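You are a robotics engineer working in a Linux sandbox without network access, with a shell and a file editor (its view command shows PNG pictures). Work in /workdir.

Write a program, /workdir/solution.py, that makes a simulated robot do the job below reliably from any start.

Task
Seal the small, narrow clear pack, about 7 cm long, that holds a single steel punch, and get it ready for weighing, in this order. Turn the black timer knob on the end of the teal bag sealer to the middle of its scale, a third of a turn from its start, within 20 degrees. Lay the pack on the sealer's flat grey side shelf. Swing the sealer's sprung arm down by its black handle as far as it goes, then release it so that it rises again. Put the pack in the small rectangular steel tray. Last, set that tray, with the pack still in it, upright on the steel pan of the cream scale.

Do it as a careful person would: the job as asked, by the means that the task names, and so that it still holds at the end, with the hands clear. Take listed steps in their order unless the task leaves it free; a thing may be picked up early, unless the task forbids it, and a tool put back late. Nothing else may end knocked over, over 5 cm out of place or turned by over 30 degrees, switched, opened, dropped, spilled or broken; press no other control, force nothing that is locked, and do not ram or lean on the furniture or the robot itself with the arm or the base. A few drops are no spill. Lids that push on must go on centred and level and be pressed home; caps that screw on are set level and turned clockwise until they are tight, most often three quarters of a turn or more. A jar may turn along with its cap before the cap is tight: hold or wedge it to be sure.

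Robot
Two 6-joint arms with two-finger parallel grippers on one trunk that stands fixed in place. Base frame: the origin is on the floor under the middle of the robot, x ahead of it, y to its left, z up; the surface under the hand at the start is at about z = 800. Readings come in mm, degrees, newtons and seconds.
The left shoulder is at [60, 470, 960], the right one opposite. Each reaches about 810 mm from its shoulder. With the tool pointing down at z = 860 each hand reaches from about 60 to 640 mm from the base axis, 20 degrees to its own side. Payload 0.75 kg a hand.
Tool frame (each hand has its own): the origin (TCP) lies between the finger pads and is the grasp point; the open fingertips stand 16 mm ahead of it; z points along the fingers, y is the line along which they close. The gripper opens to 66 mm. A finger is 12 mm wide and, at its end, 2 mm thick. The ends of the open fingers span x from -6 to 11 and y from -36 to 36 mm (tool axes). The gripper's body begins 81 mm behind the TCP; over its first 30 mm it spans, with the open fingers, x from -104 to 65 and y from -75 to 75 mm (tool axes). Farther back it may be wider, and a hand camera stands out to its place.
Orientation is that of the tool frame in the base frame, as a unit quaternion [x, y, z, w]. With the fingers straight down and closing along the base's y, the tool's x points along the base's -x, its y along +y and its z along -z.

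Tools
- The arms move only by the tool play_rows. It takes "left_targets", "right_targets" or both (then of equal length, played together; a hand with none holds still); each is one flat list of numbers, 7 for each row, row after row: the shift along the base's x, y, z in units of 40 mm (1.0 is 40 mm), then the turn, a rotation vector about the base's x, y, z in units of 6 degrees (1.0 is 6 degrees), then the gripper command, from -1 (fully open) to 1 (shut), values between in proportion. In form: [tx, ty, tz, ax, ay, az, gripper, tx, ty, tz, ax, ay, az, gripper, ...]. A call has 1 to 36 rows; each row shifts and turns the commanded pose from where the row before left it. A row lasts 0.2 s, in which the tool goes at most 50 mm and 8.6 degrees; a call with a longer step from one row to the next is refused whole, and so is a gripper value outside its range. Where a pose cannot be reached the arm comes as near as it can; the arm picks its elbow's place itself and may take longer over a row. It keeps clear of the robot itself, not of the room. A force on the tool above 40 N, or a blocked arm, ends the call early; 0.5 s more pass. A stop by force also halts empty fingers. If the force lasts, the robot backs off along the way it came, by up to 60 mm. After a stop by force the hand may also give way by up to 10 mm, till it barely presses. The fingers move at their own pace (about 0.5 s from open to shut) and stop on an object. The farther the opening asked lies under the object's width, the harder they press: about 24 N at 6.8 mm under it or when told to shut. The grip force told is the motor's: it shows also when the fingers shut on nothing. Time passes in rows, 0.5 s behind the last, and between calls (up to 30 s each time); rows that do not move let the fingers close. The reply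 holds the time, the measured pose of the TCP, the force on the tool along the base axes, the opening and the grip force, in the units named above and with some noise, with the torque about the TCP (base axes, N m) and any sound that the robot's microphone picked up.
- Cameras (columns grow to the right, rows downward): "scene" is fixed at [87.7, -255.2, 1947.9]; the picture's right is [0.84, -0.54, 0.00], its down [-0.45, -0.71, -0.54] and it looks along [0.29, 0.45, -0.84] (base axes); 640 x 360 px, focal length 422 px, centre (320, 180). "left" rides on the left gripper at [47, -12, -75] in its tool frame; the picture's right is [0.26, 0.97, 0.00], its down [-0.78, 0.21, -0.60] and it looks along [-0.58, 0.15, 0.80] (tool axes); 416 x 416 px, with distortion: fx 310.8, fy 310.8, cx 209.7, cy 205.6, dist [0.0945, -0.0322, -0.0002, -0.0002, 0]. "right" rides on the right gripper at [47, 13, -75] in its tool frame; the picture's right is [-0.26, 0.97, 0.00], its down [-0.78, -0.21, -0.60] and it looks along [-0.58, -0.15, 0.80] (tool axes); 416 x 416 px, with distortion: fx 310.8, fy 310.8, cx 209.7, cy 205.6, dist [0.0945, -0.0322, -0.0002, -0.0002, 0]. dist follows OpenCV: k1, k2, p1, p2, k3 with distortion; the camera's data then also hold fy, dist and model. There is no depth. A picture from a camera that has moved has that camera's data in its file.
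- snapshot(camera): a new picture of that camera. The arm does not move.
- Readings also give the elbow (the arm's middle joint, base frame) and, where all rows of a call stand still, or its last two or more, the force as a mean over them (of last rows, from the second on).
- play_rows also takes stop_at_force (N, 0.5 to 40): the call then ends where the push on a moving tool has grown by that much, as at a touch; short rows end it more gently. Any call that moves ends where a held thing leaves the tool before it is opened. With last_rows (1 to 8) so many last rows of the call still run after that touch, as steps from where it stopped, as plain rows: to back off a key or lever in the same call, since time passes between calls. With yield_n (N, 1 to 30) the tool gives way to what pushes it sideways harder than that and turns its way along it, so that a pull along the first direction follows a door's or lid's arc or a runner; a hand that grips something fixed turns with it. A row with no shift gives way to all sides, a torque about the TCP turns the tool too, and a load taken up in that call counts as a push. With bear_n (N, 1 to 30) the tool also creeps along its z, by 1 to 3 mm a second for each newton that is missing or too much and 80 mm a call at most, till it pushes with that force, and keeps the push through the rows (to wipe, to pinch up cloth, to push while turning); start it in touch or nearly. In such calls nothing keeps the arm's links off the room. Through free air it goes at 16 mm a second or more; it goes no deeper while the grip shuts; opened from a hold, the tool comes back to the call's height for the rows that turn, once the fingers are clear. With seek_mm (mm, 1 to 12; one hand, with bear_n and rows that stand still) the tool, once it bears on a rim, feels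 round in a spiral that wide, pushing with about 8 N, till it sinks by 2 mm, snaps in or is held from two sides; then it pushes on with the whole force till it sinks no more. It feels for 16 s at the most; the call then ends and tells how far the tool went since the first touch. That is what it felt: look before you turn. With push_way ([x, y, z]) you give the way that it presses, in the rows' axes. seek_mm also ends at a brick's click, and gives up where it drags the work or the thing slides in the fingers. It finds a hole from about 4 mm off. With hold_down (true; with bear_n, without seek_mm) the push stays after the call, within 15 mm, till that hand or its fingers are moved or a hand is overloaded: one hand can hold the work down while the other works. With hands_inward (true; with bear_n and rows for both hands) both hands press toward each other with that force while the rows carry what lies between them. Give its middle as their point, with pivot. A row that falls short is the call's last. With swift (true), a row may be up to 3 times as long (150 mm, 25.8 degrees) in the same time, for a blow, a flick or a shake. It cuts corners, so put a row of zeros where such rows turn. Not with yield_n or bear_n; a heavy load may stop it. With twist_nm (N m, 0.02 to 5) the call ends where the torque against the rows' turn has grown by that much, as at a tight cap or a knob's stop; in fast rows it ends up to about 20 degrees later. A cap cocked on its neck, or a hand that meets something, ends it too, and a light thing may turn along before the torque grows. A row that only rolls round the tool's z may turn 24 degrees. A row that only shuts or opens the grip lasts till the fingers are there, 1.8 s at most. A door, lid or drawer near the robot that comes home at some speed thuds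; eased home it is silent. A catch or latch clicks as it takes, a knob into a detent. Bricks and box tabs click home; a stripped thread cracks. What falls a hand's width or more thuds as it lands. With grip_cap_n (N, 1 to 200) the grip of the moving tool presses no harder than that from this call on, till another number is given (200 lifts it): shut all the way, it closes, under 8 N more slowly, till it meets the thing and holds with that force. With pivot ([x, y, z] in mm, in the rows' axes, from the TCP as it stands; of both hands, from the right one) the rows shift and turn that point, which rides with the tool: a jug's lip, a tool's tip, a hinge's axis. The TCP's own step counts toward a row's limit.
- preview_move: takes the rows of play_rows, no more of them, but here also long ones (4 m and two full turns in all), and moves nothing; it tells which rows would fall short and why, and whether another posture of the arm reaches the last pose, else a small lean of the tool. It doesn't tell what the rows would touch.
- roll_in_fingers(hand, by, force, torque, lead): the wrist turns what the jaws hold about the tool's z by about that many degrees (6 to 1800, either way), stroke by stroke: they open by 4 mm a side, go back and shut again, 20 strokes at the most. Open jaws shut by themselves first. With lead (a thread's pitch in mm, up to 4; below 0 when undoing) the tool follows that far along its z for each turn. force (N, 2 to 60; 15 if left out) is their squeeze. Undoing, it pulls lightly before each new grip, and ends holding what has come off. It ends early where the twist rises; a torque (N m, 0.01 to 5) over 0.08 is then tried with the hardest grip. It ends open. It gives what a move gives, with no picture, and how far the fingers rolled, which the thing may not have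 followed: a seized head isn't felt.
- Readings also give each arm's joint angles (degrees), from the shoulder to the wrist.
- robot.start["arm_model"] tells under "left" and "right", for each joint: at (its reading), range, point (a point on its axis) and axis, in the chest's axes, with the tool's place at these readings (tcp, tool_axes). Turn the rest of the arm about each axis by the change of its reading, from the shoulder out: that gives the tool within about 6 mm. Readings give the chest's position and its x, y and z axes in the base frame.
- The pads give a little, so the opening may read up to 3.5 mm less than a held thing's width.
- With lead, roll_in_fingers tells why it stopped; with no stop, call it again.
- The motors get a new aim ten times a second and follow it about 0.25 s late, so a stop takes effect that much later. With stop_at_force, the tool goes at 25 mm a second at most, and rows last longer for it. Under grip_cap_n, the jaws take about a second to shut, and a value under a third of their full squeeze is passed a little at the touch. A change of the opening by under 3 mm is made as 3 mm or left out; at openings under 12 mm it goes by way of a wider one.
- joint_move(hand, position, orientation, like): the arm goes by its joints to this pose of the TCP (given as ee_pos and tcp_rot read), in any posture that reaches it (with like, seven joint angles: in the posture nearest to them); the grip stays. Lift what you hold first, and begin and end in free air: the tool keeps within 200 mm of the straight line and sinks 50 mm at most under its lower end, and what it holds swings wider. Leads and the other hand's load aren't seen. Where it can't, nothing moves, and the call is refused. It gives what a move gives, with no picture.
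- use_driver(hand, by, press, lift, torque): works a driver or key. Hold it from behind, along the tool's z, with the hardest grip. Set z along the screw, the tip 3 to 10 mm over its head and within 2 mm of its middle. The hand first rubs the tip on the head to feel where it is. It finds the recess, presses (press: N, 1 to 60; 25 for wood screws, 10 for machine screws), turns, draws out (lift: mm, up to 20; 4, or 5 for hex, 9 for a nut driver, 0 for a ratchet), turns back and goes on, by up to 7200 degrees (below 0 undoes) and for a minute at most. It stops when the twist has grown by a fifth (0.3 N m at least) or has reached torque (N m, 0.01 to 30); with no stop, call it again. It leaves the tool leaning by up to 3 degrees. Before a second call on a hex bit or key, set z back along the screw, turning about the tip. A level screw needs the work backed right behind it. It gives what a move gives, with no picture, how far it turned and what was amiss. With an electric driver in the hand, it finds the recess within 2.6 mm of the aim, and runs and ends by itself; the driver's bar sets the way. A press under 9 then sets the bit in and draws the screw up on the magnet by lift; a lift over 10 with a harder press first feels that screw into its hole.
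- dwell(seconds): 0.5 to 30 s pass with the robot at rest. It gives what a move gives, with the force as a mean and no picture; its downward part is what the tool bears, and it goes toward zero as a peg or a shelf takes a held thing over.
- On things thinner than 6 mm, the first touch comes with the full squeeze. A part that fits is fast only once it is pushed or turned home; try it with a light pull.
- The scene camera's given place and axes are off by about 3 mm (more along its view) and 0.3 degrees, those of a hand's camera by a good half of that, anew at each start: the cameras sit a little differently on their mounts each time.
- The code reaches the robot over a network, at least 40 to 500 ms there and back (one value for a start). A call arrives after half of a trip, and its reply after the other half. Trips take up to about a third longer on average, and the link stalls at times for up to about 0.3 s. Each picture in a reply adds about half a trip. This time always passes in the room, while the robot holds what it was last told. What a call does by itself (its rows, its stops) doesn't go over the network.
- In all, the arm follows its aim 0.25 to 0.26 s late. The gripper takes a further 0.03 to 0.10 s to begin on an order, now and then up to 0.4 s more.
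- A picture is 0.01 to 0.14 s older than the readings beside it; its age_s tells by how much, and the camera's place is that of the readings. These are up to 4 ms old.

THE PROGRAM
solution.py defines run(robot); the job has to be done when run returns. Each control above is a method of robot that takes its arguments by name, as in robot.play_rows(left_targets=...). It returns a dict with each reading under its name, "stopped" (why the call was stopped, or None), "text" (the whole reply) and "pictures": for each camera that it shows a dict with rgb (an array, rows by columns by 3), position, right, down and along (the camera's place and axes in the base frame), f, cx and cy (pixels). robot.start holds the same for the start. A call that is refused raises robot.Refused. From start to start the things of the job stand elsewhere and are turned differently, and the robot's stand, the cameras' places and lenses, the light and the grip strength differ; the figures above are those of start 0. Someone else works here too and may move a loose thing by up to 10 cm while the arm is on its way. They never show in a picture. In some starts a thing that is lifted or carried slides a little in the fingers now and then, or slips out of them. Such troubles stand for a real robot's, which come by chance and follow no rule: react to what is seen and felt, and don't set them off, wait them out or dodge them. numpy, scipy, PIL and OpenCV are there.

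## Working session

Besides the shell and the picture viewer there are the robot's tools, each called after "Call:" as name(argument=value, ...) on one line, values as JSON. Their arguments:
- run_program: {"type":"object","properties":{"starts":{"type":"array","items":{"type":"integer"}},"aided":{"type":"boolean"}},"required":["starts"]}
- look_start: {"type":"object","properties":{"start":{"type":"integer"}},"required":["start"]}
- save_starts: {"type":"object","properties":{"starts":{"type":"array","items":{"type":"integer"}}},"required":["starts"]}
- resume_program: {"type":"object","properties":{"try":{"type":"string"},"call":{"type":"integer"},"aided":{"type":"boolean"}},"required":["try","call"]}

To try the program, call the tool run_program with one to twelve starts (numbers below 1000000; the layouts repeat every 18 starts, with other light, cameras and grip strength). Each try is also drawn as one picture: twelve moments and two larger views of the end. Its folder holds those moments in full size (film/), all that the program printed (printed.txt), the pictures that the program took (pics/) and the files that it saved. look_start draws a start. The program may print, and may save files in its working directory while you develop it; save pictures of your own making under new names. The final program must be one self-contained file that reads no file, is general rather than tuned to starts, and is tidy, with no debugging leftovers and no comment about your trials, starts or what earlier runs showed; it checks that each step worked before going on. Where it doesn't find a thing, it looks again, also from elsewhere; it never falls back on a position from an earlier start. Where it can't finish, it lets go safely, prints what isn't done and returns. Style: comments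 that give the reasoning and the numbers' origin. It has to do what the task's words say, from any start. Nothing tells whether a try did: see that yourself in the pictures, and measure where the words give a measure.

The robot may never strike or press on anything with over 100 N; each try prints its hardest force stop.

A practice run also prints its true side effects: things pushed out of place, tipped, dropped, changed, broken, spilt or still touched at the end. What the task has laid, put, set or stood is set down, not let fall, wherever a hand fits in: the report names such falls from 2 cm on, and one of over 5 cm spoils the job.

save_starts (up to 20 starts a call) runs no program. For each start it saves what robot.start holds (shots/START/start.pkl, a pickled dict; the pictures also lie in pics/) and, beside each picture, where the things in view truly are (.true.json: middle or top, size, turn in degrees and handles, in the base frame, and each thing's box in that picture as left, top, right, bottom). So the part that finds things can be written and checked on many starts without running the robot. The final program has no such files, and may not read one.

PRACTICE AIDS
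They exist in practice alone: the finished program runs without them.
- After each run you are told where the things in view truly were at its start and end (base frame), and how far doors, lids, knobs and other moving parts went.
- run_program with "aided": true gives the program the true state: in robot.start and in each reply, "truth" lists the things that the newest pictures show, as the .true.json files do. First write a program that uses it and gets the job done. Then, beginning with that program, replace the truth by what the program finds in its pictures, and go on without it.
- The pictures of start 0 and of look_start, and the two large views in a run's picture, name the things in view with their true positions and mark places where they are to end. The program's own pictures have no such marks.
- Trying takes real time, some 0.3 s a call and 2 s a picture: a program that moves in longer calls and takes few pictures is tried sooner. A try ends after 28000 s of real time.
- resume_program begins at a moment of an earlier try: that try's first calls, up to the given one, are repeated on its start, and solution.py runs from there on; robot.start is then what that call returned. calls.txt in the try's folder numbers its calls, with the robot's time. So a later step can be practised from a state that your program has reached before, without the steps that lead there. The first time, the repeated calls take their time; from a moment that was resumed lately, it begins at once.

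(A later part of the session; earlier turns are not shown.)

```bash
cd /workdir && ls -la . src dev runs && wc -l src/*.py dev/*.py && cat src/a_head.py
```

```text
.:
total 108
drwxr-xr-x  8 agent agent  4096 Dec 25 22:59 .
drwxr-xr-x 22 root  root   4096 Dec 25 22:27 ..
-rw-r--r--  1 agent agent  1104 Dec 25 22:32 chk.py
drwxr-xr-x  2 agent agent  4096 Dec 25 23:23 dev
drwxr-xr-x  2 agent agent  4096 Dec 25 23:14 pics
drwxr-xr-x  8 agent agent  4096 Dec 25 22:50 runs
drwxr-xr-x 38 agent agent  4096 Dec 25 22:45 shots
-rw-r--r--  1 agent agent 66061 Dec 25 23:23 solution.py
drwxr-xr-x  2 agent agent  4096 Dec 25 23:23 src
drwxr-xr-x  3 agent agent  4096 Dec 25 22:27 start0
-rw-r--r--  1 agent agent   517 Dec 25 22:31 tb.py

dev:
total 81088
drwxr-xr-x 2 agent agent     4096 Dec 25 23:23 .
drwxr-xr-x 8 agent agent     4096 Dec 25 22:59 ..
-rw-r--r-- 1 agent agent     4932 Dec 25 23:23 aided.py
-rw-r--r-- 1 agent agent     1077 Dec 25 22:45 ba.py
-rw-r--r-- 1 agent agent     1399 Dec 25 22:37 e1.py
-rw-r--r-- 1 agent agent     2771 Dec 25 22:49 e2.py
-rw-r--r-- 1 agent agent     1596 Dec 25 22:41 geo.py
-rw-r--r-- 1 agent agent     1177 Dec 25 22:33 kin.py
-rw-r--r-- 1 agent agent     3918 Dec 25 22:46 lib0.py
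-rw-r--r-- 1 agent agent      892 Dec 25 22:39 mont.py
-rw-r--r-- 1 agent agent 82968190 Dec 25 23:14 prep.pkl
-rw-r--r-- 1 agent agent      824 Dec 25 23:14 prep.py
-rw-r--r-- 1 agent agent      757 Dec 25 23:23 t.py
-rw-r--r-- 1 agent agent     2190 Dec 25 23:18 tplan.py
-rw-r--r-- 1 agent agent     1715 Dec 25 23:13 tscene.py
-rw-r--r-- 1 agent agent     1636 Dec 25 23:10 util.py

runs:
total 32
drwxr-xr-x 8 agent agent 4096 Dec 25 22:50 .
drwxr-xr-x 8 agent agent 4096 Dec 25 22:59 ..
drwxr-xr-x 3 agent agent 4096 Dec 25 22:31 002_start11
drwxr-xr-x 4 agent agent 4096 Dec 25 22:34 003_start0
drwxr-xr-x 4 agent agent 4096 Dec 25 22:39 004_start0
drwxr-xr-x 4 agent agent 4096 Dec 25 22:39 004_start5
drwxr-xr-x 4 agent agent 4096 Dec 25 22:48 006_start2
drwxr-xr-x 4 agent agent 4096 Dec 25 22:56 007_start2

src:
total 80
drwxr-xr-x 2 agent agent  4096 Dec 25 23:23 .
drwxr-xr-x 8 agent agent  4096 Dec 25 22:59 ..
-rw-r--r-- 1 agent agent  6948 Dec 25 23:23 a_head.py
-rw-r--r-- 1 agent agent  6814 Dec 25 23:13 b_arm_model.py
-rw-r--r-- 1 agent agent 10807 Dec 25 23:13 c_view.py
-rw-r--r-- 1 agent agent  7394 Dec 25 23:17 d_finders.py
-rw-r--r-- 1 agent agent 12666 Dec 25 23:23 e_planning.py
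-rw-r--r-- 1 agent agent  7619 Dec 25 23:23 f_arm.py
-rw-r--r-- 1 agent agent  8881 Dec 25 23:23 g_job.py
  188 src/a_head.py
  124 src/b_arm_model.py
  205 src/c_view.py
  148 src/d_finders.py
  240 src/e_planning.py
  146 src/f_arm.py
  184 src/g_job.py
   71 dev/aided.py
   22 dev/ba.py
   27 dev/e1.py
   38 dev/e2.py
   28 dev/geo.py
   26 dev/kin.py
   70 dev/lib0.py
   13 dev/mont.py
   14 dev/prep.py
    8 dev/t.py
   30 dev/tplan.py
   25 dev/tscene.py
   31 dev/util.py
 1638 total
"""Seal a pack that holds a steel punch and get it ready for weighing.

The steps: set the sealer's timer, lay the pack on the sealer's shelf, swing the
sealer's arm down and let it rise, put the pack in the tray, set the tray on the scale.

The scene camera gives a rough map (good to about a centimetre). A hand reads its own
tilt up to 6 degrees wrong, so each thing is found again with that hand's camera from
close by, where the tilt matters little, and heights are found by touch. Most of the work
lies near the end of both arms' reach, so hand and lean are chosen by a search over
grips, with a model of the arms and of the things on the bench.

Units are mm, degrees and newtons; places are in the base frame unless said otherwise.
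"""
import itertools

import cv2
import numpy as np
from scipy import ndimage
from scipy.optimize import minimize
from scipy.sparse.csgraph import dijkstra
from scipy.spatial.transform import Rotation

X, Y, Z = np.eye(3)
HANDS = ("left", "right")


class Trouble(Exception):
    """A step cannot be done as things stand."""


# ---------------------------------------------------------------------------- geometry

def turn(axis, degrees):
    """Rotation matrix (or a stack of them) about an axis."""
    return Rotation.from_rotvec(np.multiply.outer(np.radians(degrees), axis)).as_matrix()


def turn_vector(matrix):
    """Rotation vector of a matrix, in degrees."""
    return np.degrees(Rotation.from_matrix(matrix).as_rotvec())


def bearing(vector):
    return np.degrees(np.arctan2(vector[..., 1], vector[..., 0]))


def wrap(degrees, period=360.0):
    return (degrees + period / 2) % period - period / 2


def grid(*axes):
    return np.array(list(itertools.product(*axes)), float)


class Frame:
    """A rigid pose, or a stack of them: an origin and a matrix whose columns are the axes."""

    def __init__(self, origin, axes=np.eye(3)):
        origin, axes = np.array(origin, float), np.array(axes, float)
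        stack = np.broadcast_shapes(origin.shape[:-1], axes.shape[:-2])
        self.origin, self.axes = np.broadcast_to(origin, stack + (3,)), np.broadcast_to(axes, stack + (3, 3))

    @classmethod
    def flat(cls, origin, yaw):
        return cls(origin, turn(Z, yaw))

    @classmethod
    def join(cls, frames):
        return cls(np.vstack([f.origin for f in frames]), np.vstack([f.axes.reshape(-1, 3, 3) for f in frames]))

    @property
    def yaw(self):
        return bearing(self.axes[..., 0])

    def __call__(self, points):
        """From this frame's coordinates to the outer ones."""
        return np.einsum("...ij,...j->...i", self.axes, np.asarray(points, float)) + self.origin

    def local(self, points):
        return (np.asarray(points, float) - self.origin) @ self.axes

    def inverse(self):
        return Frame(self.local(np.zeros(3)), self.axes.T)

    def __mul__(self, inner):
        return Frame(self(inner.origin), self.axes @ inner.axes)

    def __add__(self, shift):
        return Frame(self.origin + shift, self.axes)

    def __getitem__(self, index):
        return Frame(self.origin[index], self.axes[index])

    def __len__(self):
        return len(self.origin)

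    def turned(self, matrix, centre):
        return Frame(centre + matrix @ (self.origin - centre), matrix @ self.axes)

    def line_to(self, other, mm, degrees):
        """The poses of a straight move to another pose, in steps of at most that size."""
        shift, spin = other.origin - self.origin, turn_vector(other.axes @ self.axes.T)
        steps = int(max(np.linalg.norm(shift) / mm, np.linalg.norm(spin) / degrees)) + 1
        shares = np.arange(1, steps + 1) / steps
        return Frame(self.origin + np.outer(shares, shift), turn(spin, shares) @ self.axes)

    def through(self, corners, mm, degrees):
        return Frame.join([a.line_to(b, mm, degrees) for a, b in zip([self, *corners], corners)])

    def distance(self, other):
        return np.linalg.norm(other.origin - self.origin)

    def angle(self, other):
        return np.linalg.norm(turn_vector(other.axes @ self.axes.T))


class Box:
    """A box given by two opposite corners in a frame."""

    def __init__(self, frame, low, high):
        self.frame, self.low, self.high = frame, np.array(low, float), np.array(high, float)

    def corners(self, margin=0.0):
        return self.frame(grid(*zip(self.low - margin, self.high + margin)))

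    def distance(self, points):
        """Signed distance of points from the box's skin."""
        local = self.frame.local(points)
        out = np.maximum(self.low - local, local - self.high)
        return np.linalg.norm(np.maximum(out, 0), axis=-1) + np.minimum(out.max(axis=-1), 0)


def tool_axes(yaw, pitch=0.0, roll=0.0):
    """Fingers down, then leant forward by pitch, sideways by roll, and turned to face yaw."""
    return turn(Z, yaw) @ turn(X, roll) @ turn(-Y, pitch) @ np.diag([-1.0, 1.0, -1.0])


# ------------------------------------------------------------------- the things' shapes
# Sizes were measured in rectified camera pictures. Each thing's frame stands on its support.

BENCH_Z = 800.0

# The sealer's frame lies under the middle of its knob, with x along the body.
KNOB = np.array([0.0, 0.0, 33.0])
KNOB_RADIUS, KNOB_FACE_X, PANEL_X = 10.5, -7.0, 8.0
LABEL_HALF_WIDTH, LABEL_LOW, LABEL_HIGH = 35.5, 10.7, 67.2
HINGE = np.array([379.0, 0.0, 97.0])
HANDLE_TOP = np.array([68.0, 0.0, 248.0])  # the middle of the handle's upper face, arm raised
LEVER_SWING = 22.0
SHELF_Z = 75.0

# The scale's frame lies under the middle of its pan, with x towards its keys.
PAN_HALF = np.array([94.0, 105.0])
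PAN_Z = 70.0

# The tray's and the pack's frames lie under their middles, with x along their length.
TRAY_HALF = np.array([62.5, 37.5])
TRAY_RIM, TRAY_FLOOR, TRAY_CORNER = 20.0, 4.0, 9.0
PUNCH_LENGTH, PUNCH_HEIGHT = 58.0, 8.0


def sealer_parts(sealer, swing=0.0):
    """The sealer as named boxes, from the lowest up, with its arm swung down by so much."""
    lever = sealer * Frame(HINGE, turn(Y, LEVER_SWING - swing))
    return {
        "knob": Box(sealer, [-8, -11, 22], [8, 11, 44]),
        "body": Box(sealer, [9, -40, 9], [408, 40, 72]),
        "near leg": Box(sealer, [103, -163, 0], [119, -147, 72]),
        "far leg": Box(sealer, [259, -163, 0], [275, -147, 72]),
        "shelf": Box(sealer, [99, -164, 72], [279, -18, SHELF_Z]),
        "jaw": Box(sealer, [59, -17, 71], [319, 17, 76]),
        "hinge": Box(sealer, [356, -30, 71], [398, 30, 110]),
        "lever": Box(lever, [-305, -16, -11], [16, 16, 10]),
        "handle": Box(lever, [-383, -22, 0], [-305, 22, 22]),
    }


def scale_box(scale):
    return Box(scale, [-96, -106, 0], [152, 106, PAN_Z])


def tray_box(tray):
    return Box(tray, [*-TRAY_HALF, 0], [*TRAY_HALF, TRAY_RIM])


def pack_box(pack):
    # The film stands up to 39 mm high once the fingers have rolled the pack on its edge.
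    return Box(pack, [-38, -20, 0], [38, 20, 39])
```

```bash
cd /workdir && cat src/b_arm_model.py src/c_view.py
```

```text
# ------------------------------------------------------------------- a model of the arms
# Lengths and limits are those of robot.start["arm_model"]. The left arm's upright joints read
# with the other sign; here all angles have the right arm's sense.

SHOULDERS = {"left": np.array([60.0, 470.0, 960.0]), "right": np.array([60.0, -470.0, 960.0])}
JOINT_SIGNS = {"left": np.array([-1, 1, 1, -1, 1, -1]), "right": np.ones(6)}
UPPER_ARM, FOREARM, HAND = np.array([60.0, 0.0, 300.0]), 300.0, 200.0
JOINT_LOW = np.array([-175, -104, 2, -175, -105, -175])
JOINT_HIGH = np.array([175, 70, 178, 175, 126, 175])
REACH = 598.0  # shoulder to wrist: 606 at full stretch, less what it takes to make up for sag
WIDE_OPEN = 66.0

# The hand as balls (x, y, z, radius) in the tool frame. A finger's y counts from its pad.
FINGER_BALLS = np.array([(s * x, y, z, r) for s in (-1, 1)
                         for x, y, z, r in ((4, 0, 13, 3), (8, 4, -4, 6), (12, 8, -25, 9))])
HAND_BALLS = np.array([(x, y, -60, 17) for x in (-15, 15) for y in (-42, -14, 14, 42)]  # the fingers' roots
                      + [(0, y, -92, 24) for y in (-54, -18, 18, 54)]  # their rail
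                      + [(53, y, -85, 14) for y in (-13, 13)]  # the hand's camera, either hand
                      + [(-80, 0, -124, 33), (-45, 0, -124, 25)]  # the box on the hand's back
                      + [(0, 0, z, 39) for z in (-130, -165, -200)], float)  # motor and wrist

FURNITURE = {"bench": Box(Frame([0, 0, 0]), [-999, -1999, 0], [1999, 1999, BENCH_Z]),
             "deck": Box(Frame([0, 0, 0]), [-300, -600, 790], [180, 600, 833]),
             "pole": Box(Frame([0, 0, 0]), [-100, -40, 0], [-20, 40, 2000])}


def forward(hand, joints):
    """The elbow's place and the tool's pose for these joint angles."""
    q = np.transpose(joints)
    upper = turn(Z, q[0]) @ turn(Y, q[1])
    fore = upper @ turn(Y, q[2])
    elbow = SHOULDERS[hand] + upper @ UPPER_ARM
    axes = fore @ turn(Z, q[3]) @ turn(Y, q[4]) @ turn(Z, q[5])
    return elbow, Frame(elbow + FOREARM * fore[..., 2] + HAND * axes[..., 2], axes)


def unease(room, plenty):
    """A cost that is 0 with plenty of room, rises to 1 as the room runs out, and is then infinite."""
    return np.where(room > 0, np.clip(1 - room / plenty, 0, 1) ** 2, np.inf)


def postures(hand, tools):
    """Joint angles for a stack of tool poses and how awkward they are; index 0 or 1 is the wrist's side."""
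    wrist = tools([0, 0, -HAND]) - SHOULDERS[hand]
    span, upper = np.linalg.norm(wrist, axis=1), np.linalg.norm(UPPER_ARM)
    bend = np.arccos(np.clip((span ** 2 - upper ** 2 - FOREARM ** 2) / (2 * upper * FOREARM), -1, 1))
    lean = np.arccos(wrist[:, 2] / span) - np.arctan2(FOREARM * np.sin(bend), upper + FOREARM * np.cos(bend))
    crook = np.arctan2(UPPER_ARM[0], UPPER_ARM[2])
    arm = [bearing(wrist), np.degrees(lean - crook), np.degrees(bend + crook)]
    rest = (turn(Z, arm[0]) @ turn(Y, arm[1] + arm[2])).swapaxes(1, 2) @ tools.axes
    joints = np.array([np.stack(arm + [bearing(side * rest[:, :, 2]),
                                       side * np.degrees(np.arccos(rest[:, 2, 2].clip(-1, 1))),
                                       bearing(side * rest[:, 2] * [-1, 1, 0])], axis=1) for side in (1, -1)])
    spare = np.minimum(joints - JOINT_LOW, JOINT_HIGH - joints).min(axis=2)
    # A straight wrist is singular: there a small move of the tool spins the forearm.
    return joints, 2 * unease(REACH - span, 30) + unease(spare - 4, 20) + unease(np.abs(joints[..., 4]) - 10, 20)


def arm_balls(hand, joints, opening, load=()):
    """Centres (ball, posture, 3) and radii of balls that fill an arm, and how many of the first are fingers or load."""
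    elbow, tools = forward(hand, joints)
    finger = FINGER_BALLS + [0, opening / 2, 0, 0]
    tips = np.vstack([finger, finger * [1, -1, 1, 1], np.reshape(load, (-1, 4))])
    balls = np.vstack([tips, HAND_BALLS])
    # A hand that is 3.5 degrees off its reading is 6 percent of the way from its tips off its place.
    radii = balls[:, 3] + 0.06 * np.linalg.norm(balls[:, :3], axis=1)
    wrist, shares = tools([0, 0, -HAND]), np.linspace(1 / 6, 1, 6)[:, None, None]
    centres = np.vstack([tools(balls[:, None, :3]), wrist + shares * (elbow - wrist),
                         elbow + shares[:4] * (SHOULDERS[hand] - elbow)])
    return centres, np.r_[radii, np.full(10, 45.0)], len(tips)


def clearance(hand, joints, opening, boxes, touching=(), load=()):
    """The least gap between arm and boxes for each of a stack of postures.

    The fingers, and the balls of a load (tool frame), may touch the boxes named in touching.
    """
    centres, radii, tips = arm_balls(hand, joints, opening, load)
    return np.min([(box.distance(centres) - radii[:, None])[tips * (name in touching):].min(axis=0)
                   for name, box in boxes.items()], axis=0)


def follow(hand, joints, path):
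    """The postures along a finely stepped path of the tool, or None where the arm cannot follow it."""
    both, awkward = postures(hand, path)
    side = int(joints[4] < 0)
    if not np.isfinite(awkward[side]).all() or np.abs(np.diff(np.vstack([joints, both[side]]), axis=0)).max() > 40:
        return None
    return both[side]


def between(start, end, degrees):
    return np.linspace(start, end, int(np.abs(end - start).max() / degrees) + 2)


def route(hand, start, end, opening, boxes):
    """Postures that lead from one to another through free air, joined by straight moves of the joints."""
    ends = np.array([start, end])
    need = min(25.0, clearance(hand, ends, opening, boxes).min() - 2)

    def free(a, b):
        return clearance(hand, between(a, b, 3), opening, boxes).min() > need

    if free(start, end):
        return [end]
    # Try by way of postures with the arm lifted or drawn in, and with the wrist as at either end.
    nodes = [start, end] + [np.r_[a[:3] + (0, -lift, bend), b[3:]].clip(JOINT_LOW + 5, JOINT_HIGH - 5)
                            for a in ends for b in ends
                            for lift, bend in ((10, 0), (25, 0), (45, 25), (15, -35), (30, -60))]
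    length = np.array([[np.linalg.norm((a - b) * [3, 3, 2, 1, 1, 0.5]) + 20 for a in nodes] for b in nodes])
    while True:  # take the shortest way and strike out its blocked legs until it has none
        total, before = dijkstra(length, indices=0, return_predecessors=True)
        if np.isinf(total[1]):
            raise Trouble(f"the {hand} arm has no free way")
        way = [1]
        while way[0]:
            way.insert(0, before[way[0]])
        blocked = [leg for leg in zip(way, way[1:]) if not free(nodes[leg[0]], nodes[leg[1]])]
        if not blocked:
            return [nodes[i] for i in way[1:]]
        for a, b in blocked:
            length[a, b] = length[b, a] = np.inf


# ---------------------------------------------------------------------------- pictures

class View:
    """A picture with its camera. For a hand's camera, tool is that hand's pose as read."""

    def __init__(self, picture, tool=None):
        self.rgb = np.asarray(picture["rgb"], np.float32)
        self.eye = Frame(picture["position"], np.array([picture[k] for k in ("right", "down", "along")]).T)
        self.focal = picture["f"]
        self.centre = np.array([picture["cx"], picture["cy"]])
        self.radial = picture["dist"][:2] if "dist" in picture else (0.0, 0.0)
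        self.tool = tool
        self.free = np.ones(self.rgb.shape[:2], np.float32)  # 0 where the robot hides the room
        # Logarithms make contrasts independent of exposure; the offset keeps grain in the dark small.
        self.grey = np.log(self.rgb.mean(axis=2) + 25)

    def project(self, points):
        local = self.eye.local(points)
        plane = local[..., :2] / np.maximum(local[..., 2:], 1.0)
        r2 = np.minimum((plane ** 2).sum(axis=-1, keepdims=True), 1.2)  # the lens model ends at the corners
        return self.centre + self.focal * plane * (1 + self.radial[0] * r2 + self.radial[1] * r2 ** 2)

    def on_level(self, pixels, height):
        """Where the rays of pixels meet a level; for the scene camera, which has no distortion."""
        rays = np.c_[(pixels - self.centre) / self.focal, np.ones(len(pixels))] @ self.eye.axes.T
        return self.eye.origin + rays * (height - self.eye.origin[2]) / rays[:, 2:]

    def paint(self, canvas, points, value):
        """Fill the outline of a convex body, to a sixteenth of a pixel."""
        outline = cv2.convexHull(np.round(16 * self.project(points).clip(-2000, 2000)).astype(np.int32))
        cv2.fillConvexPoly(canvas, outline, value, cv2.LINE_AA, 4)

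    def hide(self, points):
        self.paint(self.free, points, 0.0)

    def hide_balls(self, centres, radii):
        for pixel, depth, radius in zip(self.project(centres), self.eye.local(centres)[:, 2], radii):
            cv2.circle(self.free, tuple(int(p) for p in pixel), int(self.focal * radius / depth) + 1, 0.0, -1)

    @staticmethod
    def sample(image, pixels):
        """The image's values at pixels (any shape ending in 2), zero outside it."""
        return ndimage.map_coordinates(image, np.moveaxis(pixels[..., ::-1], -1, 0), order=1)

    def sees(self, points):
        return self.sample(self.free, self.project(points)) > 0.99

    def teal(self):
        """1 on the sealer's paint, which has half as much red as green and about as much blue; 0 on grey or blue."""
        cast = np.median((self.rgb + 1) / (self.rgb.mean(axis=2, keepdims=True) + 1), axis=(0, 1))  # the room is grey
        red, green, blue = np.moveaxis(self.rgb / cast, 2, 0)
        chroma = (green - red - 1.5 * np.abs(blue - 1.05 * green)) / (green + 25)
        return np.clip((chroma - 0.04) / 0.16, 0, 1)


def finger_outline(side, opening, margin):
    """Corners of one finger in the tool frame: a wedge 12 mm wide at its tip and 60 mm at its root."""
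    sections = ((16, 6, 2), (-40, 26, 23), (-55, 30, 24))  # z, half width, thickness
    return np.array([(sx * (half + margin), side * (opening / 2 + y), z + margin)
                     for z, half, thick in sections for sx in (-1, 1) for y in (-margin, thick + margin)])


class Edges:
    """Points on a thing's edges in its own frame, each with the edge's direction and its contrast.

    Contrast is +1 where the picture gets brighter to the right of that direction, -1 where it
    gets darker, and 0 where it may do either.
    """

    def __init__(self):
        self.points, self.ways, self.contrast = np.zeros((0, 3)), np.zeros((0, 3)), np.zeros(0)

    def add(self, corners, contrast=0, spacing=3.0, keep=lambda points, ways: slice(None)):
        corners = np.asarray(corners, float)
        run = np.r_[0, np.cumsum(np.linalg.norm(np.diff(corners, axis=0), axis=1))]
        marks = np.linspace(0, run[-1], int(run[-1] / spacing) + 2)
        ends = np.stack([np.interp(marks, run, c) for c in corners.T], axis=1)
        points, ways = (ends[1:] + ends[:-1]) / 2, np.diff(ends, axis=0)
        ways /= np.linalg.norm(ways, axis=1, keepdims=True)
        kept = keep(points, ways)
        self.points = np.vstack([self.points, points[kept]])
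        self.ways = np.vstack([self.ways, ways[kept]])
        self.contrast = np.r_[self.contrast, np.full(len(points[kept]), contrast)]
        return self

    def in_view(self, view, pose):
        """Pixels of the points and unit normals to the right of the edges."""
        pixels = view.project(pose(self.points))
        along = view.project(pose(self.points + self.ways)) - pixels
        along /= np.linalg.norm(along, axis=1, keepdims=True) + 1e-9
        return pixels, np.stack([-along[:, 1], along[:, 0]], axis=1)


class Sighting:
    """A thing's pose as one picture shows it.

    The hand's true orientation differs from the read one by a turn about the fingertips, so in the
    read frame the whole room seems turned about them by tilt. Pose is the thing with that turn
    taken out: where the readings will put the fingertips once they are at the thing.
    """

    def __init__(self, view, pose, tilt=np.zeros(3)):
        self.view, self.pose, self.tilt, self.support = view, pose, tilt, 0.0

    def seeming(self):
        if self.view.tool is None:
            return self.pose
        return self.pose.turned(turn(self.tilt, 1), self.view.tool.origin)

    def changed(self, step):
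        """Moved by step: a shift, a turn about the upright, and more tilt."""
        pose = Frame.flat(self.pose.origin + step[:3], self.pose.yaw + step[3])
        return Sighting(self.view, pose, self.tilt + step[4:])


def edge_strength(view, image, pixels, normals, contrast, offsets):
    """How well an edge shows at each offset along each normal; NaN where it cannot be seen."""
    spots = pixels[:, None] + normals[:, None] * offsets[None, :, None]
    ahead, behind = spots + normals[:, None], spots - normals[:, None]
    rise = view.sample(image, ahead) - view.sample(image, behind)
    strength = np.where(contrast[:, None] == 0, np.abs(rise), rise * contrast[:, None])
    seen = np.minimum(view.sample(view.free, ahead), view.sample(view.free, behind)) > 0.99
    return np.where(seen, strength, np.nan)


def fit_edges(start, edges, image, doubt, reaches, faint):
    """Pull a sighting onto the edges in the image, looking ever less far (reaches, in pixels).

    Doubt is the spread of each of the seven numbers of Sighting.changed before the fit, and faint
    the least contrast that counts as an edge. The result's support is the share of the visible
    points that lie on an edge.
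    """
    view, step = start.view, np.zeros(7)
    for reach in reaches:
        pixels, normals = edges.in_view(view, start.changed(step).seeming())
        offsets = np.arange(-reach, reach + 0.1, 0.5)
        strength = edge_strength(view, image, pixels, normals, edges.contrast, offsets)
        seen = ~np.isnan(strength[:, len(offsets) // 2])
        strength = np.nan_to_num(strength)
        best = (strength * (1 - 0.5 * (offsets / reach) ** 2)).argmax(axis=1)
        miss, found = offsets[best], strength[np.arange(len(best)), best]
        slopes = np.stack([((view.project(start.changed(step + d).seeming()(edges.points)) - pixels)
                            * normals).sum(axis=1) / 0.1 for d in 0.1 * np.eye(7)], axis=1)
        change = np.zeros(7)
        for _ in range(6):  # least squares that let go of the points which disagree
            rest = miss - slopes @ change
            weight = seen * np.clip(found / faint - 0.5, 0, 1) / (1 + (rest / (0.25 * reach + 0.3)) ** 2) ** 2
            weight = weight / 4  # neighbouring points err alike
            change = np.linalg.solve(slopes.T * weight @ slopes + np.diag(doubt ** -2.0),
                                     slopes.T * weight @ miss - step / doubt ** 2)
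        step = step + change
    result = start.changed(step)
    on_edge = seen & (found > faint) & (np.abs(miss - slopes @ change) < 1.6)
    result.support = on_edge.sum() / max(seen.sum(), 0.4 * len(seen))
    return result


def ring(radius, degrees):
    return radius * np.stack([np.cos(np.radians(degrees)), np.sin(np.radians(degrees))], axis=-1)


def on_dial(x, radius, degrees):
    """Points round the knob's axis in the sealer's frame, clockwise from straight up."""
    up, right = np.moveaxis(ring(np.asarray(radius, float)[..., None], degrees), -1, 0)
    return np.stack([np.full_like(up, x), -right, KNOB[2] + up], axis=-1)


def find_dial(view, sealer):
    """Fit the white label and the black knob on the sealer's end. Returns a sighting and the pointer's angle."""
    # Teal, shadow and the knob are all poor in red. Closing wipes the print off the label.
    red = cv2.GaussianBlur(np.log(view.rgb[..., 0] + 15), (0, 0), 1.0)
    red = cv2.morphologyEx(red, cv2.MORPH_CLOSE, np.ones((3, 3), np.uint8))
    half = LABEL_HALF_WIDTH
    edges = Edges().add([(PANEL_X, y, z) for y, z in ((half, LABEL_LOW), (half, LABEL_HIGH), (-half, LABEL_HIGH),
                                                      (-half, LABEL_LOW), (half, LABEL_LOW))], +1, 2.0)
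    eye = sealer.local(view.eye.origin)

    def faces_eye(points, _):
        return ((points - KNOB) * (eye - points))[:, 1:].sum(axis=1) > 0

    circle = np.arange(0, 361, 10)
    edges.add(on_dial(KNOB_FACE_X, KNOB_RADIUS, circle), -1, 2.0, lambda p, w: ~faces_eye(p, w))
    edges.add(on_dial(PANEL_X, KNOB_RADIUS, circle), -1, 2.0, faces_eye)

    # First slide the whole outline over the picture, then let it turn and tilt.
    pixels, normals = edges.in_view(view, sealer)
    shifts = grid(*[np.arange(-72, 73, 3)] * 2)
    spots = pixels + shifts[:, None]
    rise = (view.sample(red, spots + 4 * normals) - view.sample(red, spots - 4 * normals)) * edges.contrast
    seen = np.minimum(view.sample(view.free, spots + 4 * normals), view.sample(view.free, spots - 4 * normals)) > 0.99
    shift = shifts[(rise.clip(-0.3, 0.6) * seen).sum(axis=1).argmax()]
    depth = view.eye.local(sealer(KNOB))[2]
    start = Sighting(view, sealer + view.eye.axes[:, :2] @ shift * depth / view.focal)
    seen = fit_edges(start, edges, red, np.array([15, 15, 15, 0.01, 4, 4, 4]), (14, 10, 7, 5, 3, 2), 0.08)

    # The pointer is the one white line on the knob's face.
    angles = np.arange(-180, 180, 2.0)
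    face = on_dial(KNOB_FACE_X, np.linspace(4, 8.5, 8)[:, None], angles[None])
    light = view.sample(view.grey, view.project(seen.seeming()(face))).mean(axis=0)
    light -= np.median(light)
    if light.max() < 0.2:
        return seen, None
    return seen, bearing(np.maximum(light - light.max() / 2, 0) @ ring(1.0, angles))
```

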